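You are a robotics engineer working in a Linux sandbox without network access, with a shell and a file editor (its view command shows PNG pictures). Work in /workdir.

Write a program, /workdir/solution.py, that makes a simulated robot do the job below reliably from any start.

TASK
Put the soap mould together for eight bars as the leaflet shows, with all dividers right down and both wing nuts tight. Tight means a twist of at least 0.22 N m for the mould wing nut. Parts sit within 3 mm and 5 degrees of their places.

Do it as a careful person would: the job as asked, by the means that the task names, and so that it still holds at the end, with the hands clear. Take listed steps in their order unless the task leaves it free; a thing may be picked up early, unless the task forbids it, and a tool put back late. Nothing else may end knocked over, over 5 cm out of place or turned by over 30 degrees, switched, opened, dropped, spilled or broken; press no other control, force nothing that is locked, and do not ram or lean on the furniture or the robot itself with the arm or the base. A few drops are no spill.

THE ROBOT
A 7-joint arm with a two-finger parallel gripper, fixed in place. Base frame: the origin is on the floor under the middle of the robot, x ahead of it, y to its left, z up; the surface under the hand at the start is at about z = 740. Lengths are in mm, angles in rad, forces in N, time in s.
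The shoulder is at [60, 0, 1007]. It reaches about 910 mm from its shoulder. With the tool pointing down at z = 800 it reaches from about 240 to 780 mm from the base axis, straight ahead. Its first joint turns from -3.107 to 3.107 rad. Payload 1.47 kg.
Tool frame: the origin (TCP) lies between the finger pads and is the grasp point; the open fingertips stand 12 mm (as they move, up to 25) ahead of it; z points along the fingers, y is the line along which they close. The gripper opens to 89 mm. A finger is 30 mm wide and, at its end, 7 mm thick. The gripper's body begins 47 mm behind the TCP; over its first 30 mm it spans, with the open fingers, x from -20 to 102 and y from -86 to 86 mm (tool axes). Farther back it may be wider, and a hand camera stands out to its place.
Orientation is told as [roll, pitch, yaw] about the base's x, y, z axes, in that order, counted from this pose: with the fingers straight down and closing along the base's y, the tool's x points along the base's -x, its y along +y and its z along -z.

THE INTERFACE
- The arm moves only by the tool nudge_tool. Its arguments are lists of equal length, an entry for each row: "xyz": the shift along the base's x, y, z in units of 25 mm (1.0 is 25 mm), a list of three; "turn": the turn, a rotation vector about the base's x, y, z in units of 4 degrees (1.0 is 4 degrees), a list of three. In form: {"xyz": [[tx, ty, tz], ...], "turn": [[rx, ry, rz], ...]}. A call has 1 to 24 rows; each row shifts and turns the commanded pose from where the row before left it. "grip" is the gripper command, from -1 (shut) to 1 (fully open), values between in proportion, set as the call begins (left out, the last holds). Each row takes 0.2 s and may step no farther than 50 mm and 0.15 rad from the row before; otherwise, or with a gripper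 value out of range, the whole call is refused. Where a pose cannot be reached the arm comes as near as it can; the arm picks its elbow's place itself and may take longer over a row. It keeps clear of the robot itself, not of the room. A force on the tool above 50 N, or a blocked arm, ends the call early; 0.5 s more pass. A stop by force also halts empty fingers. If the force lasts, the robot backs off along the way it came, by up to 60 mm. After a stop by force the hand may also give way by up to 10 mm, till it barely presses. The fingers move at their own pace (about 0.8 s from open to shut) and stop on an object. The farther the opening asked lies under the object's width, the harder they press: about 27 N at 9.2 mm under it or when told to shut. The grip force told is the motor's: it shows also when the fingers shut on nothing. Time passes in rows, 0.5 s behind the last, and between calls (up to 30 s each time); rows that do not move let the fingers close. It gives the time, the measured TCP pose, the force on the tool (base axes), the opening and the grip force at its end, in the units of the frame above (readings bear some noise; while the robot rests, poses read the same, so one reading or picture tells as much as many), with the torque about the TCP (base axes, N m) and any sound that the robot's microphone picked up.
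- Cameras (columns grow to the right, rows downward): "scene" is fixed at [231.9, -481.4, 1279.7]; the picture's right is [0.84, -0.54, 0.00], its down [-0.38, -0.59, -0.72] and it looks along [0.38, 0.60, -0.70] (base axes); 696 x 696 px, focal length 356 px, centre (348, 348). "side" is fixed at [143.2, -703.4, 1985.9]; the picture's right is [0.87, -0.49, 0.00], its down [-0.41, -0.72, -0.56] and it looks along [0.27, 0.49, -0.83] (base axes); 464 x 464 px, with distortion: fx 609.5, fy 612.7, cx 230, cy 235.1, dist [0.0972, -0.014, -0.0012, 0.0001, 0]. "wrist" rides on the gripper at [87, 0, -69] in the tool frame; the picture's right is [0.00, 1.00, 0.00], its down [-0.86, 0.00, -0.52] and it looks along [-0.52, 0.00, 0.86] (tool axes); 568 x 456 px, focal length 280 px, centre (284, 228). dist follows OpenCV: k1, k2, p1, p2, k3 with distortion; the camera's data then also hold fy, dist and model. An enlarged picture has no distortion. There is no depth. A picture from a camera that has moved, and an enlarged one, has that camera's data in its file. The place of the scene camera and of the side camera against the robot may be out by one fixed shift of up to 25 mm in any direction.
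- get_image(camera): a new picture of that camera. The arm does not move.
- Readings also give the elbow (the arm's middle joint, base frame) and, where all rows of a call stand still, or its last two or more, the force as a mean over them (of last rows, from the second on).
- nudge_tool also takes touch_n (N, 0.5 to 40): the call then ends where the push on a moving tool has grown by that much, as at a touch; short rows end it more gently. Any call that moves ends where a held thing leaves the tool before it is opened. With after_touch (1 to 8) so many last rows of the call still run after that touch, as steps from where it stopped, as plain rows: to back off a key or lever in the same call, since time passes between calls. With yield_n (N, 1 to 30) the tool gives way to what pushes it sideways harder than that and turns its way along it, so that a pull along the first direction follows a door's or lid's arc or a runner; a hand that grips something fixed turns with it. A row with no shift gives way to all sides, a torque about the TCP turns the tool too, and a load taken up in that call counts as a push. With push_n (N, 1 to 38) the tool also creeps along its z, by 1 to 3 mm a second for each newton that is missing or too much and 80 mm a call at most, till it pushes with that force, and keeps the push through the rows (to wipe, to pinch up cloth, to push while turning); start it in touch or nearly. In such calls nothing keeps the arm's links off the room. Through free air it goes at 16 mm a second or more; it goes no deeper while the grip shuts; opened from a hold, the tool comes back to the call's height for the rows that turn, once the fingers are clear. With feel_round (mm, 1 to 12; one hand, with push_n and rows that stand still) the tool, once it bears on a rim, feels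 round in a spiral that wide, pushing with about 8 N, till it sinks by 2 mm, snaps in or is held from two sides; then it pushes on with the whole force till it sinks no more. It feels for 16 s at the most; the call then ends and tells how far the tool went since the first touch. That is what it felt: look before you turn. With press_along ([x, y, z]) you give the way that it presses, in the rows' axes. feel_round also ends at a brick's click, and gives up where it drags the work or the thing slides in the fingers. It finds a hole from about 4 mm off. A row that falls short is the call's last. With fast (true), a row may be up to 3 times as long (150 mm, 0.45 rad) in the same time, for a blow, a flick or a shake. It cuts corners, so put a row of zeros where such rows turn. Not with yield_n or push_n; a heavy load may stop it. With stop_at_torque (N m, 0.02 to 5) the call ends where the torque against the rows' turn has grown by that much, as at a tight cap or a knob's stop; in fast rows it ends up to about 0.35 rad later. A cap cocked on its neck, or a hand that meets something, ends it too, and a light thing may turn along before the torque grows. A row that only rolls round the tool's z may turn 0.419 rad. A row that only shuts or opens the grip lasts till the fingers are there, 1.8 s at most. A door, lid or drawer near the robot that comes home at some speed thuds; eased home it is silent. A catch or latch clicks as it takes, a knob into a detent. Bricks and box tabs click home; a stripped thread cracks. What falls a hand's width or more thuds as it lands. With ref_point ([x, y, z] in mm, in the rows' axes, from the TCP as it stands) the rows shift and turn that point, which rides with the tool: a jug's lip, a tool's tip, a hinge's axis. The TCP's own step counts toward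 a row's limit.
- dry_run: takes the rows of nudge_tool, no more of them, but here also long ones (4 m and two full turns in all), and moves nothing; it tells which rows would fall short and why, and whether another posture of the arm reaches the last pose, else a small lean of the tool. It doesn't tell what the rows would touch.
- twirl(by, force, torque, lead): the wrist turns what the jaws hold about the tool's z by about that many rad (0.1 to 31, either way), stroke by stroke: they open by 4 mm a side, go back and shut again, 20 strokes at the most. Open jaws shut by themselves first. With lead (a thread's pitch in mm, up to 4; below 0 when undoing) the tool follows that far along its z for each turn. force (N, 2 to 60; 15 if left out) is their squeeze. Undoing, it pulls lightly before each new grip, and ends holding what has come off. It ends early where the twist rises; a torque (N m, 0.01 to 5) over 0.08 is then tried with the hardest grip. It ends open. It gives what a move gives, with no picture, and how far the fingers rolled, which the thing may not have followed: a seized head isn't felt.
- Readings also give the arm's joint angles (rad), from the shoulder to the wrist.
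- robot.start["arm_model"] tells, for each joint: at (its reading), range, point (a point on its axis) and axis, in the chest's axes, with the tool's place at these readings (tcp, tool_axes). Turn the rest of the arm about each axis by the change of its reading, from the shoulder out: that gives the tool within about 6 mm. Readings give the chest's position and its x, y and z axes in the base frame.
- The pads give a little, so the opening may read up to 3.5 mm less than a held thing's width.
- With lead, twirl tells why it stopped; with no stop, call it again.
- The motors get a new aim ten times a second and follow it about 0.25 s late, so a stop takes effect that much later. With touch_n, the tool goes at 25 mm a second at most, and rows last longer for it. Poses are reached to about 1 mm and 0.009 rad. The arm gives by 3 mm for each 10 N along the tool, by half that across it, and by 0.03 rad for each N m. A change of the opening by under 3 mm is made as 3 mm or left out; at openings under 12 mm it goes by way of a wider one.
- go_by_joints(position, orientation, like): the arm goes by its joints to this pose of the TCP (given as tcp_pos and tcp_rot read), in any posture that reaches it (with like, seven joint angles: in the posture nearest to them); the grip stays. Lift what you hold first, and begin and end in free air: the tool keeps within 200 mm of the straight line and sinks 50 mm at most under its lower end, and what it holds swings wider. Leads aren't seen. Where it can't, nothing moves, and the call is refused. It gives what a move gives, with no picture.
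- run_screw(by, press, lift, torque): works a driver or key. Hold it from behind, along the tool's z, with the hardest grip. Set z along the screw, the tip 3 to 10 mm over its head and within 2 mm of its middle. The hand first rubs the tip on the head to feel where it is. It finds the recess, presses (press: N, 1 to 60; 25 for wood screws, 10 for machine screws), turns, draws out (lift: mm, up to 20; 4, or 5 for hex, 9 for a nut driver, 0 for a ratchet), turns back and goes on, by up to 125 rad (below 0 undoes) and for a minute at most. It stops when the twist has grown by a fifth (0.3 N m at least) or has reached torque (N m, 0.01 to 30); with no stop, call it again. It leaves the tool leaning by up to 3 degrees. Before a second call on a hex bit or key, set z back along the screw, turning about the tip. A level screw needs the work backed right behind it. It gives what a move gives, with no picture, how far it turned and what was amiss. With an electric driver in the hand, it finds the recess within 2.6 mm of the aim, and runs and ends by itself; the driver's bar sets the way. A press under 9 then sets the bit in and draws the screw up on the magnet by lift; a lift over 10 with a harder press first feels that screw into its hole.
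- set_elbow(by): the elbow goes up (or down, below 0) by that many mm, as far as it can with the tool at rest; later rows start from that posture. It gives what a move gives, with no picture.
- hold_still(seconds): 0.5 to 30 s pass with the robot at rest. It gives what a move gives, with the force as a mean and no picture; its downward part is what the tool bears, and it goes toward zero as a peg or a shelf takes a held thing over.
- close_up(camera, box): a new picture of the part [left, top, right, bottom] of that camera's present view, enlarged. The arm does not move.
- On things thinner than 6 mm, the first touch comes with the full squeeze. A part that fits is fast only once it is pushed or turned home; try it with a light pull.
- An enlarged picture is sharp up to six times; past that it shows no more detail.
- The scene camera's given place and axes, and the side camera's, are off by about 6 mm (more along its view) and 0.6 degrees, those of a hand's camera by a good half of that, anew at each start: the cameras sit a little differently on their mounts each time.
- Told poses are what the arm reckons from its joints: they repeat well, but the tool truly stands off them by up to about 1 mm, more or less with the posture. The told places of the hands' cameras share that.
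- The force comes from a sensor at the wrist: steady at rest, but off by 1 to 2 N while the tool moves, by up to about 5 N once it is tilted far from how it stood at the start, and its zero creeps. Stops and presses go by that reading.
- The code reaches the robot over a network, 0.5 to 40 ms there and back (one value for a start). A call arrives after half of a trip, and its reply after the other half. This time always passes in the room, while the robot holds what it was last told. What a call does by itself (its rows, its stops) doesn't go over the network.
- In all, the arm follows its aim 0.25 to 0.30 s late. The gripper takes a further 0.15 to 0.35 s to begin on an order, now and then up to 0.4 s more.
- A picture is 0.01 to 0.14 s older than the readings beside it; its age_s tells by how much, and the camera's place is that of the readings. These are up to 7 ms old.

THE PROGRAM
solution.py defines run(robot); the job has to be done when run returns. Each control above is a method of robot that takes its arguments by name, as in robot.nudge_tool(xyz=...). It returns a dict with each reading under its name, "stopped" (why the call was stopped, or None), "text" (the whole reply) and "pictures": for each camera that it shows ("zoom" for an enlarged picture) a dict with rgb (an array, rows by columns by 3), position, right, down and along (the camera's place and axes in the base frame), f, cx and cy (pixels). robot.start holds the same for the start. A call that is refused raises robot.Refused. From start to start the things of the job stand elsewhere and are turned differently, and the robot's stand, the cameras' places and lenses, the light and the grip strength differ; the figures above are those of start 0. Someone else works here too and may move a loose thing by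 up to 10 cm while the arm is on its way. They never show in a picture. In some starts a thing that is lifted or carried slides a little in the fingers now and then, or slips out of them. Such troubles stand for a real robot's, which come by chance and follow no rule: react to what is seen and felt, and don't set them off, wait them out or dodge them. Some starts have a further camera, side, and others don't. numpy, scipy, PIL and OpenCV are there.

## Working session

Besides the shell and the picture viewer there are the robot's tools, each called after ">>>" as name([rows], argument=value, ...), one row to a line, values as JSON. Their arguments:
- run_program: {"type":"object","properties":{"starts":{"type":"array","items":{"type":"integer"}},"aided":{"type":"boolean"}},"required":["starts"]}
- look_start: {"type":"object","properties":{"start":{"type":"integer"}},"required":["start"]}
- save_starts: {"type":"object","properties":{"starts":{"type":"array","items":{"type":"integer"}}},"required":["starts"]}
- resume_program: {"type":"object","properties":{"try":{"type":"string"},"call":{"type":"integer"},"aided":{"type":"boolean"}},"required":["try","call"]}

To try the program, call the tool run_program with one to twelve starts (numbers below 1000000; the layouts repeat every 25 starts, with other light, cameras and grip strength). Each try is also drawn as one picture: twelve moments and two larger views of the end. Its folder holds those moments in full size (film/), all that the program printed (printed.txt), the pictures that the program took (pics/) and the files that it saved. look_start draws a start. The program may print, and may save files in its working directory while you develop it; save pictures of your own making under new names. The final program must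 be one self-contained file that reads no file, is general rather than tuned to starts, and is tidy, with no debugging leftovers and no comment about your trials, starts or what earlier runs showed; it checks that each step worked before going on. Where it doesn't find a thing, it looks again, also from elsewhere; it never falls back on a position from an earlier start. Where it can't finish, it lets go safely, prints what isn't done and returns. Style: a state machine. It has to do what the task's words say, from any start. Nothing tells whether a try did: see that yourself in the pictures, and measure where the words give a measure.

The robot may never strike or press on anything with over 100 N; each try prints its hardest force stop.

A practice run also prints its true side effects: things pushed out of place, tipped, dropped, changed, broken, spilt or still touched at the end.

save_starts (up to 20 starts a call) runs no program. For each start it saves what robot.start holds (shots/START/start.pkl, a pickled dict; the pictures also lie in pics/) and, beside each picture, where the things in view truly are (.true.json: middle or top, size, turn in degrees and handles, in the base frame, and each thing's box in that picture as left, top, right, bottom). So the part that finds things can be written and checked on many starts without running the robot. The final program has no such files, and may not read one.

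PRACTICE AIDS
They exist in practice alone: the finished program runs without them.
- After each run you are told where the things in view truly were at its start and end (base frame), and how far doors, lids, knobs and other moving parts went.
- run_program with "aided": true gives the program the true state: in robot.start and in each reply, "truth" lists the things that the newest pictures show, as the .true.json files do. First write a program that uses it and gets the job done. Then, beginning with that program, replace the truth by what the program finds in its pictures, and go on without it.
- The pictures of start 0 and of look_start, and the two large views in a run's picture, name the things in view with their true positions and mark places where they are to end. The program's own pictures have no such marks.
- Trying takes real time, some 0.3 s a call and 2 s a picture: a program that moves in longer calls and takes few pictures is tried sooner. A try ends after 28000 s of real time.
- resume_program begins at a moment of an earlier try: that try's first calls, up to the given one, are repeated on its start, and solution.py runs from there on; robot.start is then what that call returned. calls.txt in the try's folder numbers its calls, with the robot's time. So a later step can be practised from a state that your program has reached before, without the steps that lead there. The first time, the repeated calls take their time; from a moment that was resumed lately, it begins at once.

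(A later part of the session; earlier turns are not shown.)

```bash
cd /workdir; cat src/h_job.py | sed -n 1,430p
```

```text
# ---------------------------------------------------------------- the job

PATIENCE, SETBACK_EFFORT = 400, 5
HAUL_LENGTHS = (12, 24, 36)
FIRM_PULL = 38.0
RELEASE_HEIGHT = 16.0
CARRY_MARGIN = 22.0
ACROSS_TRIES = (0, 0.7, -0.7, 0, 1.3, -1.3, 0.4, -0.4, 1.9, -1.9)
HOLE_TRIES = [(0, 0)] + [(radius * math.cos(angle), radius * math.sin(angle))
                         for radius, count in ((1.1, 6), (2.1, 9)) for angle in np.arange(count) * 2 * math.pi / count]
JAM_TRIES = ((0, 0), (0, 0), (0.8, 0), (-0.8, 0), (0, 0.7), (0, -0.7), (1.6, 0), (-1.6, 0))
OUTLINE_BIAS = 0.4  # a held nut's outline puts it this much too far from the camera's side
STROKE_END = 110 * DEG  # the hand's heading swings this far to either side as it turns a nut
TIGHT = 0.34
MOST_SKEW = 2.5 * DEG


class Job(Bench):
    """A state machine: each state is a method that gives the next state, or None at the end."""

    def __init__(self, robot):
        super().__init__(robot)
        self.plan = self.offset = self.scene = None
        self.nut = self.seat = self.nut_grasp = self.axis = None
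        self.hauls, self.squarings, self.mould_checked = 0, 0, False
        self.misses, self.rests_used = [], []
        self.effort = 0

    def run(self):
        """Steps through the states; gives up where much effort has brought no further part into the mould."""
        state, most_placed = self.survey, 0
        while state:
            try:
                state = state()
            except Exception as trouble:  # whatever has gone wrong, the hand has to be freed
                self.count_setback(trouble)
                state = self.break_out if state == self.recover else self.recover
            self.effort += 1
            if len(self.placed) > most_placed:
                self.effort, self.slides, self.rests_used, most_placed = 0, 0, [], len(self.placed)
            if state and self.effort > PATIENCE:
                state = self.give_up()

    def count_setback(self, reason):
        print("Setback:", reason)
        self.effort += SETBACK_EFFORT

    # -- getting to know the table

    def survey(self):
        arm = self.arm
        arm.grip(FULL_OPENING)
        arm.unwind(SURVEY_SPOTS[0][0] * DEG)
        views = self.scan_table()
        frame = self.find_base(views)
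        if frame is None:
            raise Trouble("the base of the mould is not to be seen")
        self.base, middle = Body(BASE, frame), frame[:3, 3]
        turned = [self.view_from(pose(np.r_[middle[:2], 935], tool_axes(arm.bearing(middle) + turn)))
                  for turn in (math.pi / 2, -math.pi / 2)]
        if not self.calibrate(views + turned):
            self.base = None
            raise Trouble("the pictures of the base do not agree")
        self.find_parts(views)
        return self.choose

    def choose(self):
        """Picks the next step of the leaflet and the part for it."""
        empty = [seat for seat in self.seats if not seat.part]
        if not empty:
            return self.finish
        shape, intruder = empty[0].shape, next((part for part in self.loose if self.lies_on_mould(part)), None)
        if intruder and intruder.shape is not shape:
            return self.shift_part(intruder)
        in_the_way = [seat for seat in self.seats[self.seats.index(empty[0]):] if seat.part and seat.shape is not shape]
        if in_the_way:
            return self.undo(in_the_way[-1])
        seats = [seat for seat in empty if seat.shape is shape]
        if len(empty) > 1 and self.hauls < 8 and self.haulage():
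            return self.haul
        parts = [intruder] if intruder else [part for part in self.loose if part.shape is shape]
        if not parts:
            return self.search
        if shape is NUT:
            self.nut, self.seat = parts[0], seats[0]
            return self.study_nut
        self.plan = plan_seating(self.arm, self.base, parts, seats, self.things, self.misses)
        return self.approach if self.plan else self.shift_part(parts[0])

    def lies_on_mould(self, part):
        """Whether a loose board is in the way of the parts that are still to go in."""
        room = box(-STUD_X - 14, STUD_X + 14, -GROOVE_Y - 12, GROOVE_Y + 12, 2, 200)[None]
        return part.shape is not NUT and separation(part.frame, part.shape.solids, self.base.pose, room) < 0

    def shift_part(self, part):
        """Sets about moving a part to a better place: in the fingers or, where they keep missing it, by sliding it."""
        seats = [seat for seat in self.seats if seat.shape is part.shape and not seat.part]
        self.plan = len(self.misses) < 2 and plan_shifting(self.arm, self.base, part, seats, self.things,
                                                           self.misses, self.rests_used)
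        return self.approach if self.plan else self.make_room(part)

    def studs(self):
        return apply(self.base.pose, [(x, 0, STUD_HEIGHT) for x in (-STUD_X, STUD_X)])

    def overreach(self, frame):
        """By how much the studs and the long sides of a mould at this pose are farther out than is easy to work at."""
        places = [(x, y, STUD_HEIGHT + 35) for x, y in ((-STUD_X, 0), (STUD_X, 0), (0, -60), (0, 60))]
        tools = np.array([pose(place, tool_axes(self.arm.bearing(place))) for place in apply(frame, places)])
        return np.maximum(38 - self.arm.spare_reach(tools), 0)

    def haulage(self):
        """The stud to draw and its shift that bring the mould best within reach; None if needless or blocked."""
        now, around, options = self.overreach(self.base.pose), self.others(self.base, *self.placed), []
        if now.max() < 16:
            return None
        least_room = min(3, clearance(self.base.pose, BASE.solids, around))
        for stud, turn, length in itertools.product(self.studs(), range(-90, 91, 15), HAUL_LENGTHS):
            way = -length * rot(EZ * (self.arm.bearing(stud) + turn * DEG))[:, 0]
            gain = norm(now) - norm(self.overreach(self.trailed(stud, way)))
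            pushing = max(way @ unit((self.base.pose[:3, 3] - stud) * (1, 1, 0)), 0)
            if gain > 4:
                options.append((0.1 * length + 0.3 * pushing - gain, (stud, way)))

        def blockage(option):
            return 0 if clearance(self.trailed(*option), BASE.solids, around) >= least_room else math.inf
        return cheapest(options, blockage)

    def trailed(self, stud, way):
        """The pose of the base once it has trailed after this stud; it swivels about a point beyond its middle."""
        lever = 1.6 * (stud - self.base.pose[:3, 3]) * (1, 1, 0)
        turn = np.cross(unit(lever), unit(lever + way))
        return shift(*stud + way) @ spin(turn) @ shift(*-stud) @ self.base.pose

    def haul(self):
        """Draws the mould a little nearer by the tip of a stud, with the hand leaning as far as its reach asks."""
        arm, (stud, way) = self.arm, self.haulage()
        self.hauls += 1
        self.set_fingers(30)
        for pitch in np.arange(0, 46, 15) * DEG:
            axes = tool_axes(arm.bearing(stud), pitch)
            tool = fingertips_on(stud - 7.5 * EZ + axes[:, 2] * (20, 20, 0), axes)
            if arm.spare_reach(shift(z=25) @ tool) > 20:
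                break
        self.go(shift(z=25) @ tool)
        if arm.line(tool, step=3, touch_n=4):
            arm.grip(0)
            if arm.opening > 3:
                arm.line(shift(*way) @ tool, step=3, touch_n=25)
                self.base.pose = self.trailed(stud, (arm.tool - tool)[:3, 3] * (1, 1, 0))
        self.let_go(30)
        self.take_stock(self.scan_round(self.base.pose[:3, 3]))
        return self.choose

    def undo(self, seat):
        """Takes a part out again, because one that has to go in before it has come out of its seat."""
        if seat.shape is NUT:
            return self.give_up
        part = self.unseat(seat)
        self.plan = plan_shifting(self.arm, self.base, part, [seat], self.things)
        return self.approach if self.plan else self.give_up

    # -- boards

    def approach(self):
        """Brings the hand in front of the part and makes sure that it is still there."""
        part, grasp = self.plan.part, self.plan.grasp
        part.pose = expected = part.pose @ grasp.symmetry
        self.set_fingers(grasp.opening)
        self.go_to_take(part.pose @ grasp.closing @ shift(z=-STANDOFF))
        starts = [expected]
        if part.shape in (SIDE, END) and abs(expected[2, 2]) > 0.95:
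            starts.append(expected @ turned_over(part.shape, EZ))
        match = self.sight_loose([self.arm.look()], part, starts, (4, 2.5, 1.5, 0.8))
        if match.seen > 30 and not match.convincing:
            part.pose = expected
            return self.lose(part)
        distance, angle = gap(expected @ grasp.closing, part.pose @ grasp.closing)
        return self.take if distance < 8 and angle < 5 * DEG else self.choose

    def take(self):
        arm, part, grasp = self.arm, self.plan.part, self.plan.grasp
        target = part.pose @ grasp.closing
        self.misses.append(target)
        arm.line(target @ shift(z=-36), step=15)
        arrived = arm.line(target @ shift(z=1.5 * (grasp.depth < 4)), step=4, touch_n=5)
        if not arrived and gap(arm.tool, target)[0] > 2.5:
            raise Trouble("the fingers met something beside the " + part.shape.name)
        arm.grip(0)
        if abs(arm.opening - grasp.width) > 3.5:
            raise Trouble("the fingers have not closed on the " + part.shape.name)
        off = change_between(target, arm.tool) * (1, 0, 1, 0, 1, 0)
        part.pose, part.held, arm.holding = inv(nudged(grasp.holding, off)), True, True
        if not arm.line(shift(z=25) @ arm.aim, step=6, touch_n=15):
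            arm.line(shift(z=48) @ arm.aim, step=2, touch_n=FIRM_PULL)
            raise Trouble("the %s has been wedged" % part.shape.name)
        self.misses.clear()
        if not self.plan.seat:
            return self.put_down
        askew = arm.opening > grasp.width + 1.6
        return self.reset_grip if askew else self.carry

    def home(self):
        """Where the held part is to end: between the grooves that take it, as they really stand."""
        seat = self.plan.seat
        goal, holders = seat.pose, {END: SIDE, CROSS_DIVIDER: SIDE, LONG_DIVIDER: END}.get(seat.shape)
        if holders:
            ends = [apply(inv(goal) @ holder.part.pose, (apply(inv(holder.pose), goal[:3, 3])[0], 2, 0))
                    for holder in self.seats if holder.shape is holders]
            left, right = sorted(ends, key=lambda end: end[0])
            goal = goal @ flat_pose(0, (left[1] + right[1]) / 2, 0, math.atan2(*(right - left)[1::-1]))
        return self.base.pose @ goal

    def poised(self, heights, along=0.0, across=(0.0, 0.0)):
        """The tool's pose that holds the part's two lower corners, the far one first, so high over the seat's mouth."""
        part = self.plan.part
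        length, _, height = part.shape.size
        far = -math.copysign(1, inv(part.pose)[0, 3])
        turn = far * np.array([0, heights[1] - heights[0], across[0] - across[1]]) / length
        offset = pose((far * along, np.mean(across), self.plan.seat.entry + np.mean(heights)), rot(turn))
        return self.home() @ shift(z=-height) @ offset @ shift(z=height) @ inv(part.pose)

    def carry(self):
        """Brings the part over its seat, clear of the studs, and checks both in pictures."""
        part = self.plan.part
        rise = STUD_HEIGHT + 10 - (0 if part.shape is SIDE else WALL_HEIGHT)
        self.go(self.poised((rise, rise)), CARRY_MARGIN)
        if part.shape.colour != "wood":
            along = inv(part.pose)[0, 3]
            belied = self.sight_load().belied
            part.pose = part.pose @ shift(inv(part.pose)[0, 3] - along)
            if belied and self.plan.regrips < 2 or self.has_slid():
                return self.reset_grip
        if self.mould_in_doubt():
            return self.find_mould
        return self.thread_bar if part.shape is BAR else self.touch_off

    def mould_in_doubt(self):
        """Looks at the mould; right after it has been looked at from all sides, one poor picture does not count."""
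        checked, self.mould_checked = self.mould_checked, False
        return not self.mould_stands() and not checked

    def has_slid(self):
        distance, angle = gap(inv(self.plan.part.pose), self.plan.grasp.holding)
        return distance > 8 or angle > 4 * DEG

    def reset_grip(self):
        """Stands a part that may have slid on the table to take it anew; a divider stays between the fingers."""
        arm, part, grasp = self.arm, self.plan.part, self.plan.grasp
        self.count_setback("the %s has to be gripped anew" % part.shape.name)
        self.plan.regrips += 1
        self.mistrust_hold()
        target = plan_standing(arm, part.shape, grasp, self.things)
        part.pose = inv(grasp.holding)
        self.go(shift(z=self.droop) @ target, CARRY_MARGIN)
        arm.line(shift(z=-3) @ target, step=2.5, touch_n=8)
        self.droop = 0.0
        if part.shape not in DIVIDERS:
            part.pose, part.held = target @ part.pose, False
            self.let_go(grasp.opening)
            return self.inspect
        arm.holding = False
        arm.grip(grasp.width + 8)
        arm.line(target, step=3, touch_n=6)
        arm.holding = True
        arm.grip(0)
        arm.line(shift(z=20) @ target, step=6)
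        starts = [part.pose @ shift(along) for along in (0, -4, 4, -8, 8, -13, 13, -19, 19)]
        if self.eye.best_fit([arm.look()], part, starts, slack(3, 0.1, 0.3, 0.1, 0.15, 0.1), self.things,
                             (3, 1.5, 0.8)).share > 0.8:
            along = shift(inv(part.pose)[0, 3] - grasp.holding[0, 3])
            self.plan.grasp = replace(grasp, closing=along @ grasp.closing, holding=along @ grasp.holding)
        part.pose = inv(self.plan.grasp.holding)
        return self.carry if self.plan.regrips % 3 else self.doubt_seat

    def doubt_seat(self):
        """Looks whether a divider that is thought to lie elsewhere fills the seat already."""
        shape = self.load.shape
        if self.find_in_seat(self.scan_round(self.base.pose[:3, 3], 1130), shape):
            self.loose = [part for part in self.loose if part.held or part.shape is not shape]
        return self.find_mould

    def touch_off(self):
        """Presses the board's lower edge down beside its groove, which levels it and tells its height."""
        arm, part, seat = self.arm, self.plan.part, self.plan.seat
        aside = (math.copysign(0.4 * part.shape.size[1] + 4, inv(seat.pose)[1, 3]),) * 2
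        for _ in range(3):
            if not arm.line(self.poised((20, 20), 0, aside), self.poised((14, 14), 0, aside), step=4, touch_n=3):
                break
            arm.line(self.poised((5, 5), 0, aside), step=2.5, touch_n=3)
            arm.line(self.poised((-4, -4), 0, aside), step=1, touch_n=6)
            excess = arm.press() - self.poised((0, 0))[2, 3]
            level = pose(arm.tool[:3, 3], self.home()[:3, :3])
            tilt = rot_vector((inv(level) @ arm.tool @ part.pose)[:3, :3]) * EY
            part.pose = inv(arm.tool) @ shift(z=-excess) @ level @ spin(-tilt) @ inv(level) @ arm.tool @ part.pose
            if self.has_slid():
                break
            arm.line(self.poised((3.5, 3.5), 0, aside), step=3)
            if abs(excess) < 2.5:
                arm.line(self.poised((3.5, 3.5)), step=3)
                self.sight_mould()
                return self.enter
        arm.line(shift(z=30) @ arm.aim, step=6)
        return self.reset_grip

    def dip(self, start, stop, onward, lean):
        """Swings a corner down from one pose to the next and moves it onward; tells whether it is in its groove.

        A corner that misses lands on the groove's edge, or it pushes a loose side outwards by more than `lean`.
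        """
        arm = self.arm
        arm.line(start, step=2, turn=0.01)
        way = [blend(start, stop, share) for share in np.linspace(0.1, 1, 10)]
        if arm.follow(way, touch_n=2.5, stop_at_torque=0.14):
            arm.line(onward, step=0.6, touch_n=3)
            if self.plan.part.shape not in (END, CROSS_DIVIDER) or self.sides_stand(lean):
                return True
            arm.line(stop, step=1)
        arm.line(start, step=1)
        return False

    def enter(self):
        """Sets the far corner into its groove, moves it to the groove's end and then lowers the near corner."""
        arm, shape = self.arm, self.plan.part.shape
        back, forth = {SIDE: (-3, 5), LONG_DIVIDER: (-1.4, 2.4)}.get(shape, (-1.8, 2))
        for far in ACROSS_TRIES:
            start, stop, ahead = (self.poised((height, 2.5), along, (far, far))
                                  for height, along in ((2.5, back), (-3, back), (-3, forth)))
            if self.dip(start, stop, ahead, 4):
                break
        else:
            raise Trouble("the %s does not find its groove" % shape.name)
        along = forth - gap(arm.aim, ahead)[0]
        home = along - 0.6 if shape is SIDE and along < forth - 0.1 else 0
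        for near in ACROSS_TRIES:
            across = far, 0.6 * far + near
            if self.dip(self.poised((-3, 2.5), along, across), self.poised((-3, -3), along, across),
                        self.poised((-3, -3), home, across), 2.5):
                self.offset = home, 0.7 * np.array(across)
                return self.sink
        raise Trouble("the %s does not find its second groove" % shape.name)

    def thread_bar(self):
        """Finds the stud with the bar's hole."""
        arm = self.arm
        if not arm.line(self.poised((4, 4)), step=4, touch_n=3):
            raise Trouble("the clamp bar touched the stud too early")
        self.sight_mould()
        for along, across in HOLE_TRIES:
            arm.line(self.poised((2, 2), along, (across, across)))
            if arm.line(self.poised((-4, -4), along, (across, across)), step=0.9, touch_n=3):
                self.offset = 0.7 * along, 0.7 * np.array([across, across])
                return self.sink
            arm.line(self.poised((2, 2), along, (across, across)))
        raise Trouble("the clamp bar does not find its stud")

    def sink(self):
        """Lowers the part, easing it past whatever it catches on, and lets go.

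        A board between the loose sides is let go a little above its place: held fast, it would lever them over.
        """
        arm, part, seat = self.arm, self.plan.part, self.plan.seat
        along, across = self.offset
        height = (0 if part.shape in (SIDE, BAR) else RELEASE_HEIGHT) - seat.entry
        for ahead, aside in JAM_TRIES:
            goal = self.poised((height, height), along + ahead, across + aside)
            arm.line(shift(z=arm.aim[2, 3] - goal[2, 3]) @ goal, step=0.8, touch_n=6)
            if not arm.line(shift(z=-3) @ goal, step=2, touch_n=5):
                arm.press()
            excess = arm.tool[2, 3] - goal[2, 3]
            if excess < 4:
                break
            arm.line(shift(z=3.5) @ arm.aim)
        self.settle_in(part, seat, self.home())
        self.let_go(self.plan.grasp.opening)
        return self.choose if part.shape in (SIDE, BAR) and abs(excess) < 1.5 else self.press_home

    def settle_in(self, part, seat, frame):
        part.pose, part.held, part.carrier, seat.part = inv(self.base.pose) @ frame, False, self.base, part
        self.loose.remove(part)

    def let_go(self, opening):
        arm = self.arm
        arm.holding, self.droop = False, 0.0
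        arm.line(pose(np.r_[arm.aim[:2, 3], arm.tool[2, 3]], arm.aim[:3, :3]))
        arm.grip(opening)
        way = [arm.eased(arm.polar(arm.aim @ shift(z=-back)), spare) for back, spare in ((20, 2), (STANDOFF, 8))]
        arm.line(*way, step=10)

    def press_home(self):
        """Presses on the part's top with the fingertips and feels whether it is right down."""
        arm, part, seat = self.arm, self.plan.part, self.plan.seat
        level, heights = apply(self.base.pose, seat.pose[:3, 3])[2], []
        arm.line(shift(z=seat.entry / 2) @ arm.aim)
        arm.grip(0)
        upright = pose(axes=tool_axes(arm.bearing(arm.aim[:3, 3]) + arm.heading(arm.aim)))
        leans = [blend(upright, arm.aim, share)[:3, :3] for share in np.linspace(0, 1.2, 7)]
        spread = GROOVE_Y + 4 if part.shape is BAR else 0.3 * part.shape.size[0]  # an upturned bar is high at its ends
        for along in (-spread, spread):
            spot = np.r_[apply(part.frame, (along, 0, 0))[:2], level]
            tools = [fingertips_on(spot, axes) for axes in leans]
            for tool in [tool for tool in tools if strain(arm, tool, seat.entry + 6) < math.inf][:1]:
                arm.line(shift(z=seat.entry + 6) @ tool, step=8, touch_n=4)
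                for step in (3, 1.5):
                    arm.line(shift(z=-5) @ tool, step=step, touch_n=6)
                heights.append(arm.tool[2, 3] - tool[2, 3])
                arm.line(shift(z=seat.entry + 6) @ tool, step=10)
        if heights and max(np.abs(heights)) < 2.2:
            return self.choose if self.mould_stands() else self.find_mould
        self.count_setback("%s is not right down" % seat.name)
        self.unseat(seat)
        part.pose = shift(z=np.mean(heights or [0])) @ part.pose
        return self.inspect

    def unseat(self, seat):
        part, seat.part = seat.part, None
        part.pose, part.carrier = part.frame, None
        self.loose.append(part)
        return part

    def put_down(self):
        """Sets the part down where it can be taken in a better way; in a slot it is then leant against the pegs."""
        arm, part, rest = self.arm, self.plan.part, self.plan.rest
        self.sight_load()
        self.go(shift(z=28) @ rest[0] @ inv(part.pose))
        self.sight_load()
        for aside in (0, 3, -3, 6, -6):
            way = [shift(*aside * rest[0][:3, 1] * (1, 1, 0)) @ frame @ inv(part.pose) for frame in rest]
            arm.line(shift(z=26) @ way[0], step=3)
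            if arm.line(shift(z=5) @ way[0], step=2, touch_n=2.5):
                arm.lower(12, 2, step=0.7)
```

```bash
cd /workdir; cat src/h_job.py | sed -n 430,830p
```

```text
                arm.lower(12, 2, step=0.7)
            excess = arm.tool[2, 3] - way[0][2, 3]
            if len(rest) == 1 or excess < 9:
                break
            arm.line(shift(z=12) @ arm.aim, step=3)
        if len(rest) > 1:
            arm.follow([shift(z=excess + 1) @ tool for tool in way[:-2]], touch_n=2)
        part.pose, part.held = rest[-1], False
        self.rests_used.append(part.middle)
        self.let_go(self.plan.grasp.width + 14)
        return self.inspect

    def inspect(self):
        """Looks from two sides at a part that has been set down."""
        arm, part = self.arm, self.plan.part
        self.set_fingers(FULL_OPENING)
        top, turn = apply(part.pose, corners(part.shape.bounds))[:, 2].max(), rot(EZ * arm.bearing(part.middle))
        views = [self.view_from(self.overhead(part.middle + turn @ (-20, aside, 0), top + 190)) for aside in (-70, 70)]
        return self.choose if self.refit(views, part, (6, 4, 2.5, 1.5, 1)).convincing else self.lose(part)

    # -- setbacks

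    def lose(self, part, why="is not where it was"):
        """Forgets a loose part that is not where it was thought to be, and has it looked for round that place."""
        self.count_setback("a %s %s" % (part.shape.name, why))
        self.scene = self.arm.tool[:3, 3] if part.held else part.middle
        self.loose.remove(part)
        return self.search

    def make_room(self, part):
        self.rests_used.append(part.middle)
        self.plan, self.misses = plan_sliding(self.arm, part, self.things, self.rests_used), []
        return self.slide if self.plan else self.lose(part, "cannot be taken as it seems to lie")

    def slide(self):
        """Presses the fingertips on a part that lies too near to other things and slides it into the open."""
        arm, part = self.arm, self.plan.part
        self.count_setback("a %s has no room round it for the fingers" % part.shape.name)
        self.set_fingers(0)
        self.go(shift(z=20) @ self.plan.tool, 5)
        if arm.lower(32, 3, step=1.5):
            arm.line(shift(z=-3) @ arm.aim, step=1)
            start = arm.tool
            arm.line(*(shift(*step) @ arm.aim for step in self.plan.way), step=4.5, touch_n=12)
            part.pose = shift(*(arm.tool - start)[:2, 3]) @ part.pose
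        arm.line(shift(z=50) @ arm.aim, step=6)
        return self.choose if part.shape is NUT else self.inspect

    def take_stock(self, views):
        """Checks the known things against the views; follows a mould that has moved and forgets parts that are gone."""
        base = self.base
        matches = self.sight_mould(views)
        whole = self.mould_match(matches)
        if whole.seen > 150 and whole.share < 0.55 and not matches[base].convincing:
            frame = self.find_base(views)
            if frame is not None:
                base.pose = min((frame, frame @ HALF_TURN), key=lambda option: gap(option, base.pose)[1])
                matches = self.sight_mould(views)
        for seat in self.seats:
            if seat.part in self.unsecured and matches[seat.part].belied and matches[seat.part].seen > 100:
                seat.part = None
        for part in self.loose[:]:
            if not part.held and part.shape is not NUT:
                before = part.pose
                match = self.sight_loose(views, part, [before], (3, 1.5, 1))
                if match.belied:
                    self.loose.remove(part)
                elif not match.convincing or gap(before, part.pose)[0] < 3:
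                    part.pose = before

    def lacking(self):
        """The shapes of the parts that are neither in the mould nor known to lie anywhere."""
        shapes = [seat.shape for seat in self.seats if not seat.part]
        for part in self.loose:
            shapes.remove(part.shape)
        return shapes

    def gather(self, views, area):
        """Takes stock and looks for every part that is lacking; one that turns up in its seat counts as placed."""
        self.take_stock(views)
        for shape in self.lacking():
            part = self.find_stray(views, shape, area)
            if part:
                self.loose.append(part)
                for seat, turn in itertools.product(self.seats, symmetries(shape)):
                    distance, angle = gap(shift(z=-1) @ self.base.pose @ seat.pose, part.frame @ turn)
                    if seat.shape is shape is not NUT and not seat.part and distance < 3 and angle < 4 * DEG:
                        self.settle_in(part, seat, part.frame @ turn)

    def search(self):
        """Looks round the place of a setback and, if a part is still lacking, all over the table."""
        self.set_fingers(FULL_OPENING)
        place, self.scene = self.scene, None
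        if place is not None:
            self.gather(self.scan_round(place), (place[:2] - 230, place[:2] + 230))
        for mirrored in (False, True):
            if self.lacking():
                self.gather(self.scan_table(mirrored), WORK_AREA)
        if self.lacking():
            self.count_setback("not to be found: " + ", ".join(shape.name for shape in self.lacking()))
            self.scene, self.effort = self.base.pose[:3, 3], self.effort + PATIENCE // 4
        return self.choose

    def find_mould(self):
        """Looks at the mould from all sides; a part in the hand is set down if it is no longer the next to go in."""
        self.count_setback("the mould does not look as it did")
        load, place = self.load, self.base.pose[:3, 3]
        self.gather(self.scan_round(place, 1130), (place[:2] - 300, place[:2] + 300))
        if not load:
            return self.choose
        goal = self.seat if load.shape is NUT else self.plan.seat
        if not goal.part and next(seat for seat in self.seats if not seat.part).shape is load.shape:
            self.mould_checked = True
            return self.carry_nut if load.shape is NUT else self.carry
        return self.put_nut_down if load.shape is NUT else self.find_rest

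    def find_rest(self):
        """Finds a way to leave the board that is in the hand."""
        if self.droop:
            return self.lay_down
        seats = [seat for seat in self.seats if seat.shape is self.load.shape and not seat.part]
        self.plan = plan_shifting(self.arm, self.base, self.load, seats, self.things, held=self.plan.grasp)
        return self.put_down if self.plan else self.lay_down

    def lay_down(self):
        """Lowers the load onto the most open spot of the table, however it is held, and lets it go there."""
        arm, load = self.arm, self.load
        spot = free_spots(arm, self.things, 1)[0]
        tool = pose(spot, tool_axes(arm.bearing(spot)))
        self.go(shift(z=30 + self.droop) @ resting(tool @ load.pose, load.shape, TABLE_Z) @ inv(load.pose))
        arm.lower(60 + self.droop, 8 if self.droop else 3, step=2)
        self.scene = spot
        self.loose.remove(load)
        self.let_go(arm.opening + 20)
        return self.search

    def recover(self):
        """Frees the hand after a setback and picks the job up again."""
        arm, load = self.arm, self.load
        held, arm.holding = arm.holding, False
        arm.rest()
        if load and held and arm.opening > 1.2:
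            arm.holding = True
            if arm.line(arm.eased(arm.polar(shift(z=60) @ arm.aim)), step=4, touch_n=8):
                if load.shape is NUT:
                    return self.put_nut_down
                return self.reset_grip if self.plan.seat else self.find_rest
            if load.shape is NUT and min(norm(apply(arm.tool, load.pose[:3, 3]) - tip) for tip in self.studs()) < 15:
                self.leave_on_thread()
        self.scene = arm.tool[:3, 3]
        if self.load:
            self.loose.remove(load)
        self.let_go(WING_SPAN + 10 if self.axis is not None else arm.opening + 8)
        arm.ease_joints()
        if self.axis is not None:
            return self.rejoin_nut
        return self.search if self.base else self.survey

    def break_out(self):
        """Changes the arm's posture where the hand cannot be led out of the one that it is in."""
        arm = self.arm
        if not arm.unwind(arm.bearing(arm.tool[:3, 3])):
            arm.swing_over()
        return self.recover

    def give_up(self):
        """Sets down what the hand holds, takes the hand clear and tells what is not done."""
        print("Not done:", ", ".join(seat.name for seat in self.seats if not seat.part))
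        for _ in range(4):
            try:
                if self.load:
                    self.lay_down()
                self.let_go(WING_SPAN + 20)
                return
            except Exception as trouble:
                self.count_setback(trouble)
        print("The hand may not be clear.")

    def finish(self):
        """Takes the hand clear and has a last look."""
        view = self.view_from(self.overhead(self.base.pose[:3, 3], 1100))
        done = self.mould_stands() and all(self.skew(seat, view) < 4 * DEG for seat in self.seats if seat.shape is BAR)
        print("The mould is together." if done else "The mould does not look as the leaflet shows it.")

    # -- the wing nuts

    def study_nut(self):
        """Looks closely at how the nut rests, from above and from where the hand will take it."""
        arm, nut = self.arm, self.nut
        expected, level = nut.middle, Relief(self.others(nut)).under(nut.middle)
        least = 0.7 - 0.25 * ramp(self.effort, 10, 80)  # the longer it takes, the poorer a match is given a try
        self.set_fingers(50)
        self.go(self.overhead(expected, level + 200))
        views = [self.close_view(nut, 90)]
        share = self.outline(views).search(nut, level)
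        if share > 0.3 and norm((nut.middle - expected)[:2]) > 20:
            return self.study_nut
        if share < least - 0.1:
            return self.lose(nut)
        grasp = len(self.misses) < 3 and plan_nut_grasp(arm, nut, self.things, self.misses)
        if grasp:
            self.go_to_take(shift(z=40) @ grasp.tool)
            views.append(self.close_view(nut))
            outline = self.outline(views)
            if outline.fit(nut, slack(3, 3, 3, 10, 10, 10), level) < 0.88 and outline.search(nut, level) < least:
                return self.lose(nut)
            grasp = plan_nut_grasp(arm, nut, self.things, self.misses, grasp.tool)
        self.nut_grasp = grasp
        return self.take_nut if grasp else self.make_room(nut)

    def take_nut(self):
        """Takes the nut with the fingertips right down on what it lies on."""
        arm, nut, grasp = self.arm, self.nut, self.nut_grasp
        self.misses.append(grasp.tool)
        arm.grip(grasp.opening)
        self.go(shift(z=24) @ grasp.tool, 3)
        if arm.lower(21, 5, step=3):
            raise Trouble("the fingers met something beside the wing nut")
        arm.settle(shift(z=2) @ grasp.tool, 0.4)
        if arm.lower(4.5, 3, step=0.5):
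            nut.pose = shift(z=arm.tool[2, 3] - grasp.tool[2, 3]) @ nut.pose
            arm.line(shift(z=1.2) @ arm.aim)
        arm.grip(0)
        if abs(arm.opening - grasp.width + 0.5) > 2.5:
            raise Trouble("the fingers have not closed on the wing nut")
        nut.pose, nut.held, arm.holding = inv(arm.tool) @ nut.pose, True, True
        if not arm.line(shift(z=30) @ arm.aim, step=6, touch_n=15):
            raise Trouble("the wing nut is stuck")
        self.misses.clear()
        if grasp.for_screwing:
            nut.pose = shift(z=apply(nut.pose, NUT_PIECES[0])[:, 2].max()) @ spin(EX * math.pi)
            return self.carry_nut
        self.sight_nut(slack(2, 2, 2, 8, 8, 8))
        return self.put_nut_down

    def put_nut_down(self):
        arm, nut = self.arm, self.nut
        target = plan_nut_rest(arm, nut, self.things)
        if target is None:
            return self.lay_down
        self.go(shift(z=14) @ target)
        self.sight_nut(slack(2, 2, 2, 8, 8, 8))
        if not arm.lower(apply(arm.aim @ nut.pose, np.concatenate(NUT_PIECES))[:, 2].min() - TABLE_Z - 4, 4, step=3):
            arm.lower(7, 3, step=0.6)
        nut.pose, nut.held, arm.holding = arm.tool @ nut.pose, False, False
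        arm.grip(arm.opening + 14)
        arm.line(shift(z=50) @ arm.aim, step=10)
        return self.choose

    def sight_nut(self, freedom):
        """Fits the held nut to a picture; a poor fit leaves its pose as it was."""
        nut, before = self.nut, self.nut.pose
        if self.outline([self.close_view(nut)]).fit(nut, freedom) < 0.8:
            nut.pose = before

    def stud_hold(self, heading, height, offset=(0, 0)):
        """The tool's pose that holds the nut upright, this high over the tip of the stud."""
        top = apply(self.base.pose @ self.seat.pose, (*offset, self.seat.entry + height))
        axes = tool_axes(self.arm.bearing(top) + heading)
        return pose(top - axes @ self.nut.pose[:3, 3], axes)

    def carry_nut(self):
        """Sets the nut on the tip of its stud. A picture tells where it is between the pads, and touch how deep."""
        arm, nut, heading = self.arm, self.nut, STROKE_END
        self.go(self.stud_hold(heading, 8))
        if self.mould_in_doubt():
            return self.find_mould
        self.sight_nut(slack(2, 0.1, 0.02, 0.3, 5, 3))
        nut.pose = shift(OUTLINE_BIAS) @ nut.pose
        if nut.pose[2, 2] > -math.cos(7 * DEG) or nut.pose[2, 3] > fingertip_reach(2 * HUB_RADIUS) + 6:
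            raise Trouble("the wing nut is badly held")
        height = 8
        for offset in HOLE_TRIES:
            arm.line(self.stud_hold(heading, height, offset))
            arm.lower(height + 7, 3, step=0.8)
            excess = arm.tool[2, 3] - self.stud_hold(heading, 0)[2, 3]
            if excess < -2.6:
                return self.start_nut
            height = max(excess, 0) + 2
            arm.line(self.stud_hold(heading, height, offset))
            if excess > 1.5:
                nut.pose = shift(-excess, 0, excess) @ nut.pose
                return self.carry_nut
        raise Trouble("the wing nut does not find its stud")

    def twist(self, axis, angle, step=0.2, **options):
        """Turns the hand round the stud, clockwise from above for an angle above zero."""
        count = math.ceil(abs(angle) / step)
        return self.arm.follow([shift(*axis) @ spin(-EZ * angle * (k + 1) / count) @ shift(*-axis) @ self.arm.aim
                                for k in range(count)], **options)

    def start_nut(self):
        """Turns the nut under a light push until the thread holds it against a light pull."""
        arm, nut = self.arm, self.nut
        for _ in range(3):
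            axis = apply(arm.tool, nut.pose[:3, 3])
            self.twist(axis, arm.heading(arm.tool) + STROKE_END, push_n=4)
            arm.rest()
            arm.aim, level = arm.tool.copy(), arm.tool[2, 3]
            arm.line(shift(z=6) @ arm.aim, step=0.6, touch_n=6)
            if arm.tool[2, 3] < level + 1.2:
                self.leave_on_thread()
                return self.screw
            self.twist(axis, arm.heading(arm.tool) - STROKE_END)
            arm.lower(11, 3, step=0.8)
        raise Trouble("the wing nut does not take the thread")

    def leave_on_thread(self):
        arm, nut = self.arm, self.nut
        nut.pose, nut.held, arm.holding = arm.tool @ nut.pose, False, False
        self.axis = nut.pose[:3, 3].copy()

    def regrip(self, degrees=-180):
        """Opens wide enough to pass the wings and takes the hub again, so much farther round or where no wing is."""
        arm = self.arm
        level = apply(self.base.pose @ self.seat.pose, (0, 0, 2.5 + fingertip_reach(2 * HUB_RADIUS)))[2]
        for turn in (degrees, 36, 36, 36, 36):
            arm.grip(WING_SPAN + 10)
            arm.realign(pose(np.r_[self.axis[:2], level], tool_axes(arm.bearing(self.axis) + arm.heading(arm.tool))))
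            self.twist(self.axis, turn * DEG, 0.35)
            arm.grip(0)
            if abs(arm.opening - 2 * HUB_RADIUS) < 4:
                return
            if arm.opening < HUB_RADIUS:
                self.axis = None
                self.loose.remove(self.nut)
                break
        raise Trouble("the fingers have not closed on the wing nut")

    def rejoin_nut(self):
        """Comes back over a nut that is on its thread."""
        self.go(pose(self.axis + (0, 0, 60), tool_axes(self.arm.bearing(self.axis) - STROKE_END)))
        self.sight_mould()
        self.axis = apply(self.base.pose, self.seat.pose[:3, 3])
        return self.screw

    def screw(self):
        """Runs the nut down by half turns until the twist grows."""
        arm = self.arm
        for _ in range(24):
            if arm.heading(arm.tool) < 20 * DEG - STROKE_END:
                self.regrip()
            before = arm.force
            if not self.twist(self.axis, arm.heading(arm.tool) + STROKE_END, stop_at_torque=0.12):
                return self.tighten
            self.axis[:2] += np.clip(0.06 * (arm.force - before)[:2], -0.4, 0.4)
        raise Trouble("the wing nut does not come down")

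    def tighten(self):
        """Turns on in small steps until the twist that is read at rest is well over the one asked for."""
        arm, twists = self.arm, [0.0] * 3
        for _ in range(45):
            if arm.heading(arm.tool) < -STROKE_END - 5 * DEG:
                self.regrip()
            self.twist(self.axis, 3 * DEG)
            twists.append(arm.torque[2])
            if np.mean(twists[-4:]) > TIGHT:
                break
        else:
            self.count_setback("the wing nut is not down yet")
            return self.screw
        self.nut.pose = flat_pose(*apply(self.base.pose, self.seat.pose[:3, 3]), yaw_of(arm.tool))
        self.let_go(WING_SPAN + 10)
        return self.check_bar

    def check_bar(self):
        """Looks whether the clamp bar still lies square under its tight nut."""
        over_nut, bar_seat = self.arm.aim, self.seats[self.seats.index(self.seat) - 2]
        self.set_fingers(FULL_OPENING)
        view = self.view_from(self.overhead(self.axis, 1050))
        self.sight_mould([view])
        if self.skew(bar_seat, view) > MOST_SKEW and self.squarings < 4:
            self.count_setback("a clamp bar has turned under its wing nut")
            self.go(over_nut)
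            return self.square_bar
        self.settle_in(self.nut, self.seat, self.nut.pose)
        self.axis, self.squarings = None, 0
        return self.choose

    def square_bar(self):
        """Slackens the nut until its wings lie along the bar, and shuts the fingers on the bar to turn that back."""
        arm = self.arm
        self.squarings += 1
        self.regrip(0)
        self.twist(self.axis, arm.heading(arm.tool) - STROKE_END, 0.08)
        self.regrip(180)
        self.twist(self.axis, -((yaw_of(self.base.pose) + math.pi / 2 - yaw_of(arm.aim)) % math.pi))
        arm.grip(WING_SPAN + 10)
        if not arm.lower(10, 4, step=1.5):
            arm.grip(0)
        self.regrip(0)
        return self.screw


def run(robot):
    Job(robot).run()
```

```bash
cd /workdir; cat src/g_bench.py
```

```text
# ---------------------------------------------------------------- what is known of the table

WORK_AREA = ((190, -690), (900, 700))
SURVEY_SPOTS = ((-52, 480), (-34, 630), (-17, 400), (0, 630), (17, 400), (34, 630), (52, 480))
TALLEST_PART = TABLE_Z + RACK_FLOOR + SIDE.size[2]
PARTS = ((BAR, 2), (SIDE, 2), (END, 2), (LONG_DIVIDER, 1), (CROSS_DIVIDER, 3))

FIXED = np.full(6, 1e-6)
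ON_TABLE = slack(3, 3, 0.4, 0.08, 0.08, 1)
IN_SEAT = slack(0.6, 0.6, 0.2, 0.3, 0.05, 0.3)
AT_REST = slack(4, 3, 3, 2, 1.5, 1.5)
LEVEL_IN_FINGERS = slack(0.5, 0.1, 0.001, 0.1, 0.001, 0.1)


def in_fingers(part):
    """How a held part can shift: in the plane of the pads, not across it."""
    across = np.abs(part.pose[1, :3])
    return np.r_[0.1 + 2 * (1 - across), (0.1 + 1.5 * across) * DEG]


def where_seen(part):
    """The freedom of a part seen before: one that stands or lies level keeps its height."""
    up = np.abs(part.pose[2, :3])
    if up.max() < math.cos(1.2 * DEG):
        return AT_REST
    return np.r_[0.3 + 4 * (1 - up), (0.4 + 1.5 * up) * DEG]


class Bench:
    """The things on the table as far as they are known, and the ways to look at them and to move among them."""

    def __init__(self, robot):
        self.arm = Arm(robot)
        self.eye = Eye(robot.start["pictures"]["wrist"], self.arm.tool)
        self.lens = View(robot.start["pictures"]["wrist"], self.arm.tool, self.arm.opening)
        self.grey = self.lens.grey()
        self.base, self.fixtures, self.loose, self.seats = None, [TABLE], [], mould_seats()
        self.droop, self.slides = 0.0, 0

    @property
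    def placed(self):
        return [seat.part for seat in self.seats if seat.part]

    @property
    def boards(self):
        return [part for part in self.placed if part.shape is not NUT]

    @property
    def unsecured(self):
        """The boards that could come out of the mould: a clamp bar keeps in all that is under it, and a nut its bar."""
        clamps = [(bar.part, nut.part) for bar, nut in zip(self.seats[-4:-2], self.seats[-2:]) if bar.part]
        return [bar for bar, nut in clamps if not nut] if clamps else self.boards

    @property
    def things(self):
        return [thing for thing in self.fixtures + [self.base] + self.placed + self.loose if thing and not thing.held]

    @property
    def load(self):
        return next((part for part in self.loose if part.held), None)

    def others(self, *bodies):
        return [thing for thing in self.things if thing is not TABLE and thing not in bodies]

    # -- moving

    def lifted_clear(self, tool, openings, margin):
        """The tool's pose, raised as far as the hand needs to be clear of all things at each of these openings."""
        points = apply(tool, np.concatenate([hand_skin(opening) for opening in openings]))
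        return shift(z=max(0.0, np.max(Relief(self.others(), margin).under(points) - points[:, 2]))) @ tool

    def set_fingers(self, opening):
        """Opens or shuts the empty hand, after rising as far as the fingers need for that."""
        arm = self.arm
        raised = self.lifted_clear(arm.aim, np.linspace(arm.opening, opening, 4), 6)
        if gap(raised, arm.aim)[0] > 1:
            arm.line(arm.eased(arm.polar(raised), 2), step=12)
        arm.grip(opening)

    def go(self, target, margin=10.0):
        """Takes the hand and its load to the pose, over everything on the way and where possible not over the mould."""
        arm, load = self.arm, self.load
        if gap(arm.aim, target)[0] > 100:
            arm.ease_joints()
        points = hand_skin(arm.opening)
        if load:
            points = np.r_[points, apply(load.pose, skin(load.shape.hull))]
        relief, options = Relief(self.others(), margin), []
        floor = TABLE_Z if gap(arm.aim, target)[0] < 40 else TALLEST_PART
        for detour, distances in enumerate(((340, 560), (300, 300), (400, 400), (500, 500), (600, 600))):
            way = arm.route(target, 0, distances)
            poses = [tool for start, stop in zip(way, way[1:] + [target])
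                     for tool in arm.between(start, stop, 10, 0.06)]
            height = max(tool[2, 3] + np.max(np.maximum(relief.under(at), floor) + margin - at[:, 2])
                         for tool in poses for at in [apply(tool, points)])
            inside = np.abs(apply(inv(self.base.pose), [tool[:3, 3] for tool in poses])) if load else np.ones((1, 3))
            exposure = np.sum(np.all(inside[:, :2] < (END_X + 10, GROOVE_Y + 20), axis=1)) if load else 0
            options.append((height + 4 * exposure + 0.3 * len(poses) + 5 * (detour > 0), height, distances))
        _, height, distances = min(options)
        watched = load and load.shape is not NUT and not self.droop and self.slides < 2
        arm.travel(arm.route(target, height + self.droop, distances), target, self.watch_load if watched else None)

    def watch_load(self):
        """Makes sure that the board in the hand has not swung down, where it would sweep over the table."""
        load = replace(self.load)
        if self.eye.fit([self.arm.look()], {load: in_fingers(load)}, self.things, (3, 1.5, 0.8))[load].belied:
            self.slides += 1
            self.mistrust_hold()
            raise Trouble("the %s has slid in the fingers" % load.shape.name)

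    def mistrust_hold(self):
        """Reckons with a board that hangs down from the fingers by most of its length, until it is set down."""
        self.droop = 0.8 * self.load.shape.size[0]

    def go_to_take(self, target):
        """Takes the empty hand to the pose in an easy posture: with a load, the arm may find no way to unwind."""
        self.go(target)
        if self.arm.ease_joints():
            self.go(target)

    def overhead(self, point, height):
        """The tool's pose at which the camera, at this height, looks down on the point as steeply as it can."""
        arm, mount = self.arm, self.eye.mount
        for pitch in np.linspace(CAMERA_TILT, 0, 8):
            axes = tool_axes(arm.bearing(point), pitch)
            sight = axes @ mount[:3, 2]
            camera = np.r_[point[:2], TABLE_Z] + sight * (height - TABLE_Z) / sight[2]
            values = arm.polar(pose(camera - axes @ mount[:3, 3], axes))
            values[1] = max(values[1], 290)
            if arm.wrist(arm.from_polar(values))[0] > 0.3 and arm.stretch(arm.from_polar(values)) > EASY_STRETCH:
                break
        return arm.eased(arm.polar(self.lifted_clear(arm.eased(values), [arm.opening], 12)))

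    # -- looking

    def view_from(self, tool):
        self.go(tool)
        return self.arm.look()

    def scan_table(self, mirrored=False):
        """Views of the whole table; mirrored, the near and the far viewpoints change places."""
        spots = [self.arm.shoulder + (1030 - distance if mirrored else distance) * rot(EZ * bearing * DEG)[:, 0]
                 for bearing, distance in SURVEY_SPOTS]
        views = [self.view_from(self.overhead(spot, 1170)) for spot in spots]
        self.grey = np.median([view.grey() for view in views], axis=0)
        return views

    def scan_round(self, point, height=1090.0):
        """Views of the surroundings of a point from four sides."""
        turn = rot(EZ * self.arm.bearing(point))
        return [self.view_from(self.overhead(point + turn @ (out, aside, 0), height))
                for out, aside in ((-90, -70), (50, -90), (70, 70), (-70, 90))]

    def close_view(self, body, span=64.0):
        """An enlarged picture round a small thing, some `span` mm high."""
        arm, lens = self.arm, self.lens
        frame = arm.tool @ body.pose if body.held else body.frame
        point = apply(inv(arm.tool @ self.eye.mount) @ frame, body.shape.middle)
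        half = min(max(span * lens.f / point[2], lens.height / 6), lens.height) / 2
        half = np.array([half * lens.width / lens.height, half])
        middle = np.clip(lens.pixels(point), half, (lens.width, lens.height) - half)
        return arm.look(np.r_[middle - half, middle + half])

    def outline(self, views):
        return NutOutline(self.eye, views, self.grey, self.things)

    def find(self, search, shape, attitudes, area, tries=1):
        """The part of this shape that the views bear out best, or None."""
        found = []
        for attitude in attitudes:
            frames = []
            for score, frame in search.rectangles(shape, attitude, area):
                if len(frames) < tries and score > 0.25 and all(
                        norm(apply(frame, shape.middle) - apply(other, shape.middle)) > 12 for other in frames):
                    frames.append(frame)
                    axes = np.eye(3) if attitude.spans[0] else [EZ]
                    turns = [np.eye(4)] + [turned_over(shape, axis) for axis in axes]
                    if shape is BAR and attitude.spans[0]:  # about as high as wide, its outline hardly tells its roll
                        turns = [turned_over(shape, EX, roll * DEG) for roll in range(0, 360, 30)]
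                    part, freedom = Body(shape, frame), AT_REST if attitude.spans[0] else slack(3, 2, 1, 0.3, 1, 1)
                    match = self.eye.best_fit(search.views, part, [frame @ turn for turn in turns], freedom,
                                              search.known, (3, 2, 1.5))
                    if match.convincing and match.seen > 70 * bool(attitude.spans[0]) and self.has_room(part):
                        found.append((score + match.share, part))
        return max(found, key=lambda entry: entry[0], default=(0, None))[1]

    def has_room(self, part):
        """Whether the part can be where it seems: not in the table, the mould's boards or a thing of its colour."""
        alike = [thing for thing in self.others(part) if thing.shape.colour.endswith(part.shape.colour)]
        return clearance(part.frame, part.shape.solids, [TABLE] + self.boards + alike) > -5

    def find_in_seat(self, views, shape):
        """Looks for a board that has slid into an empty seat, wholly or in part."""
        for seat in self.seats:
            if seat.shape is shape and not seat.part:
                part, home = Body(shape, np.eye(4)), self.base.pose @ seat.pose
                starts = [home @ shift(z=height) for height in np.arange(0, seat.entry + 1, 8)]
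                match = self.eye.best_fit(views, part, starts, slack(1, 1.5, 4, 0.5, 3, 1), self.things,
                                          (3, 2, 1.2, 0.8))
                if match.seen > 40 and match.share > 0.8 and self.has_room(part):
                    return part
        return None

    def find_base(self, views):
        """The pose of the base, or None."""
        level = TABLE_Z + BASE_HEIGHT
        known = [thing for thing in self.fixtures + self.loose if thing is not TABLE]
        candidates = Search(self.eye, views, known).rectangles(BASE, Attitude(np.eye(3), (level, level)), WORK_AREA)
        base = Body(BASE, candidates[0][1])
        match = self.eye.fit(views, {base: ON_TABLE * 3}, known, (8, 5, 4, 3))[base]
        return flat_pose(*base.pose[:2, 3], level, yaw_of(base.pose)) if match.share > 0.4 else None

    def calibrate(self, views):
        """Fits the camera's seat on the hand to the fingers and to views of the base; tells whether they agree."""
        free = {self.base: slack(10, 10, 0.1, 0.02, 0.02, 2)}
        self.eye.fit(views, free, (), (18, 15, 12, 9, 7, 5, 3, 2, 1.2), slack(4, 4, 4, 0.5, 0.5, 0.5))
        self.arm.grip(0)
        self.eye.centre_on_fingers(self.arm.look())
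        matches = self.eye.fit(views, free, (), (2, 1.2, 0.8), slack(4, 0.05, 4, 0.5, 0.5, 0.5))
        return matches[self.base].share > 0.87

    def find_parts(self, views):
        """Finds the leaflet, the racks and the parts as they are laid out."""
        search, upright = Search(self.eye, views, [self.base]), np.eye(3)
        frame = search.leaflet(((680, -500), (1100, 500)))
        if frame is not None:
            self.fixtures.append(Body(LEAFLET, frame))
            search.add(self.fixtures[-1])
        for shape, count in PARTS:
            top = TABLE_Z + shape.size[2]
            heights = {BAR: (top, top), SIDE: (top, top + RACK_FLOOR)}.get(shape, (top + RACK_FLOOR,) * 2)
            attitude = Attitude(upright, heights, (0, 0.04 * (shape is SIDE), math.pi))
            for _ in range(count):
                part = self.find(search, shape, [attitude], WORK_AREA, 2)
                if part:
                    self.loose.append(part)
                    search.add(part)
        self.loose += [Body(NUT, pose(place - NUT.middle)) for _, place in search.brass_spots(WORK_AREA)[:2]]
        for rack, shapes in ((LONG_RACK, [LONG_DIVIDER]), (SHORT_RACK, [END, CROSS_DIVIDER])):
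            boards = [part.pose for part in self.loose if part.shape in shapes]
            if boards:
                place = np.median([board[:2, 3] for board in boards], axis=0)
                self.fixtures.append(Body(rack, flat_pose(*place, TABLE_Z + RACK_FLOOR, yaw_of(boards[0]))))

    def find_stray(self, views, shape, area):
        """Looks for a part that may rest in any way, on the table or on other things."""
        search = Search(self.eye, views, self.others())
        if shape is NUT:
            taken = [thing.middle for thing in self.things if thing.shape is NUT]
            return next((Body(NUT, pose(place - NUT.middle)) for _, place in search.brass_spots(area)
                         if all(norm((place - other)[:2]) > 18 for other in taken)), None)
        attitudes = []
        for face, rise, spans in ((rot(EX * math.pi / 2), 110, (1.1, 1.1)), (np.eye(3), 95, (0.6, 1.1)),
                                  (rot(EY * math.pi / 2), 35, (0.5, 0.5))):
            top = TABLE_Z + abs(face[2] @ shape.size)
            attitudes += [Attitude(face, (top, top + min(rise, 75)), (0.02, 0.02, math.pi)),
                          Attitude(face, (0.8 * top + 0.2 * TABLE_Z, top + rise), (*spans, math.pi))]
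        part = self.find_in_seat(views, shape)
        if not part:
            part = self.find(search, shape, attitudes, area, 3)
            if part:
                self.refit(views, part, (3, 2, 1.5, 1))
        return part

    def refit(self, views, part, reaches):
        """Fits a loose board to the views and gives the match; one about flat on the table is taken to be so.

        The top edge of a standing board hardly tells how it leans, so where the views leave that open it is upright.
        """
        shape, standing, trials = part.shape, round(0.6 * part.pose[2, 2]), []
        top, lean = shift(z=standing * shape.size[2] / 2), standing * math.asin(np.clip(part.pose[2, 1], -1, 1))
        starts = [part.pose @ top @ turned_over(shape, EX, roll) @ inv(top)
                  for roll in (-lean, 0, -10 * DEG, 10 * DEG, -20 * DEG, 20 * DEG)]
        if shape is BAR:
            starts.append(part.pose @ turned_over(shape, EX))
        for rank, start in enumerate(starts):
            match = self.eye.best_fit(views, part, [start], AT_REST, self.things, reaches)
            sunk = max(-clearance(part.pose, shape.solids, [TABLE]) - 2, 0)
            trials.append((match.merit - 15 * sunk - 20 * abs(standing * part.pose[2, 1]) - rank, match, part.pose))
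        _, match, part.pose = max(trials, key=lambda trial: trial[0])
        normal = part.pose[:3, 1] * np.sign(part.pose[2, 1])
        levelled = shift(*part.middle) @ spin(np.cross(normal, EZ)) @ shift(*-part.middle) @ part.pose
        flat = resting(levelled, shape, TABLE_Z)
        if normal[2] > 0.99 and norm(apply(flat - part.pose, corners(shape.bounds))).max() < 2.5:
            part.pose = flat
        return match

    def sight_loose(self, views, part, starts, reaches):
        """Fits a loose board where it was seen, or else farther along its length, and gives the match."""
        match = self.eye.best_fit(views, part, starts, where_seen(part), self.things, reaches)
        if 0.3 < match.share < 0.9:
            pushed = Body(part.shape, part.pose)
            starts = [part.pose @ shift(side * along) for along in range(6, 43, 6) for side in (-1, 1)]
            other = self.eye.best_fit(views, pushed, starts, where_seen(part), self.others(part), reaches)
            if other.share > match.share + 0.06 and other.ends > match.ends + 2:
                part.pose, match = pushed.pose, other
        return match

    def sight_mould(self, views=None):
        """Fits the mould and a held board to a new picture, or to these; gives the matches."""
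        views, load = views or [self.arm.look()], self.load
        held = {load: FIXED} if load and load.shape is not NUT else {}
        clear = dict.fromkeys(held, LEVEL_IN_FINGERS) if load and load.shape.colour != "wood" else held
        before = {body: body.pose for body in [self.base, *self.boards, *held]}
        self.eye.fit(views, {self.base: ON_TABLE, **dict.fromkeys(self.boards, FIXED), **held},
                     self.things, (4, 2.5, 1.5))
        matches = self.eye.fit(views, {self.base: ON_TABLE, **dict.fromkeys(self.boards, IN_SEAT), **clear},
                               self.things, (1.2, 0.8, 0.6))
        for body, match in matches.items():
            if match.belied:
                body.pose = before[body]
        return matches

    def mould_match(self, matches):
        """The match of the base and the boards in it, taken as one."""
        own = [matches[body] for body in [self.base] + self.boards]
        return Match(sum(match.seen for match in own), sum(match.found for match in own))

    def mould_stands(self):
        matches = self.sight_mould()
        return self.mould_match(matches).share > 0.6 and not any(
            matches[part].doubtful if part.shape is SIDE else matches[part].belied for part in self.unsecured)

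    def sides_stand(self, lean):
        """Whether a picture shows that neither long side is pushed outwards by more than this at its top."""
        view = self.arm.look()
        for part in self.placed[:2]:
            side = Body(SIDE, part.frame)
            starts = [part.frame @ shift(y=-out) for out in (0, 3, 6)]
            match = self.eye.best_fit([view], side, starts, slack(1, 2, 0.3, 0.1, 0.05, 0.1),
                                      self.others(part) + [self.load], (2.5, 1.5, 0.8))
            if match.convincing and change_between(part.frame, side.pose)[1] < -lean:
                return False
        return True

    def skew(self, seat, view):
        """By what angle the view shows the clamp bar of this seat to be turned round its stud."""
        square = self.base.pose @ seat.pose
        bar, starts = Body(BAR, square), [square @ spin(EZ * turn * DEG) for turn in (0, -2, 2, -4, 4, -6, 6)]
        match = self.eye.best_fit([view], bar, starts, slack(1, 1, 0.2, 0.1, 0.1, 1), self.others(seat.part),
                                  (2.5, 1.5, 0.8))
        return math.inf if match.belied else gap(square, bar.pose)[1]

    def sight_load(self):
        """Fits the held board to a picture and gives the match; a poor fit leaves its pose as it was."""
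        load, before = self.load, self.load.pose
        match = self.eye.fit([self.arm.look()], {load: in_fingers(load)}, self.things, (3, 1.5, 0.8))[load]
        if not match.convincing:
            load.pose = before
        return match
```

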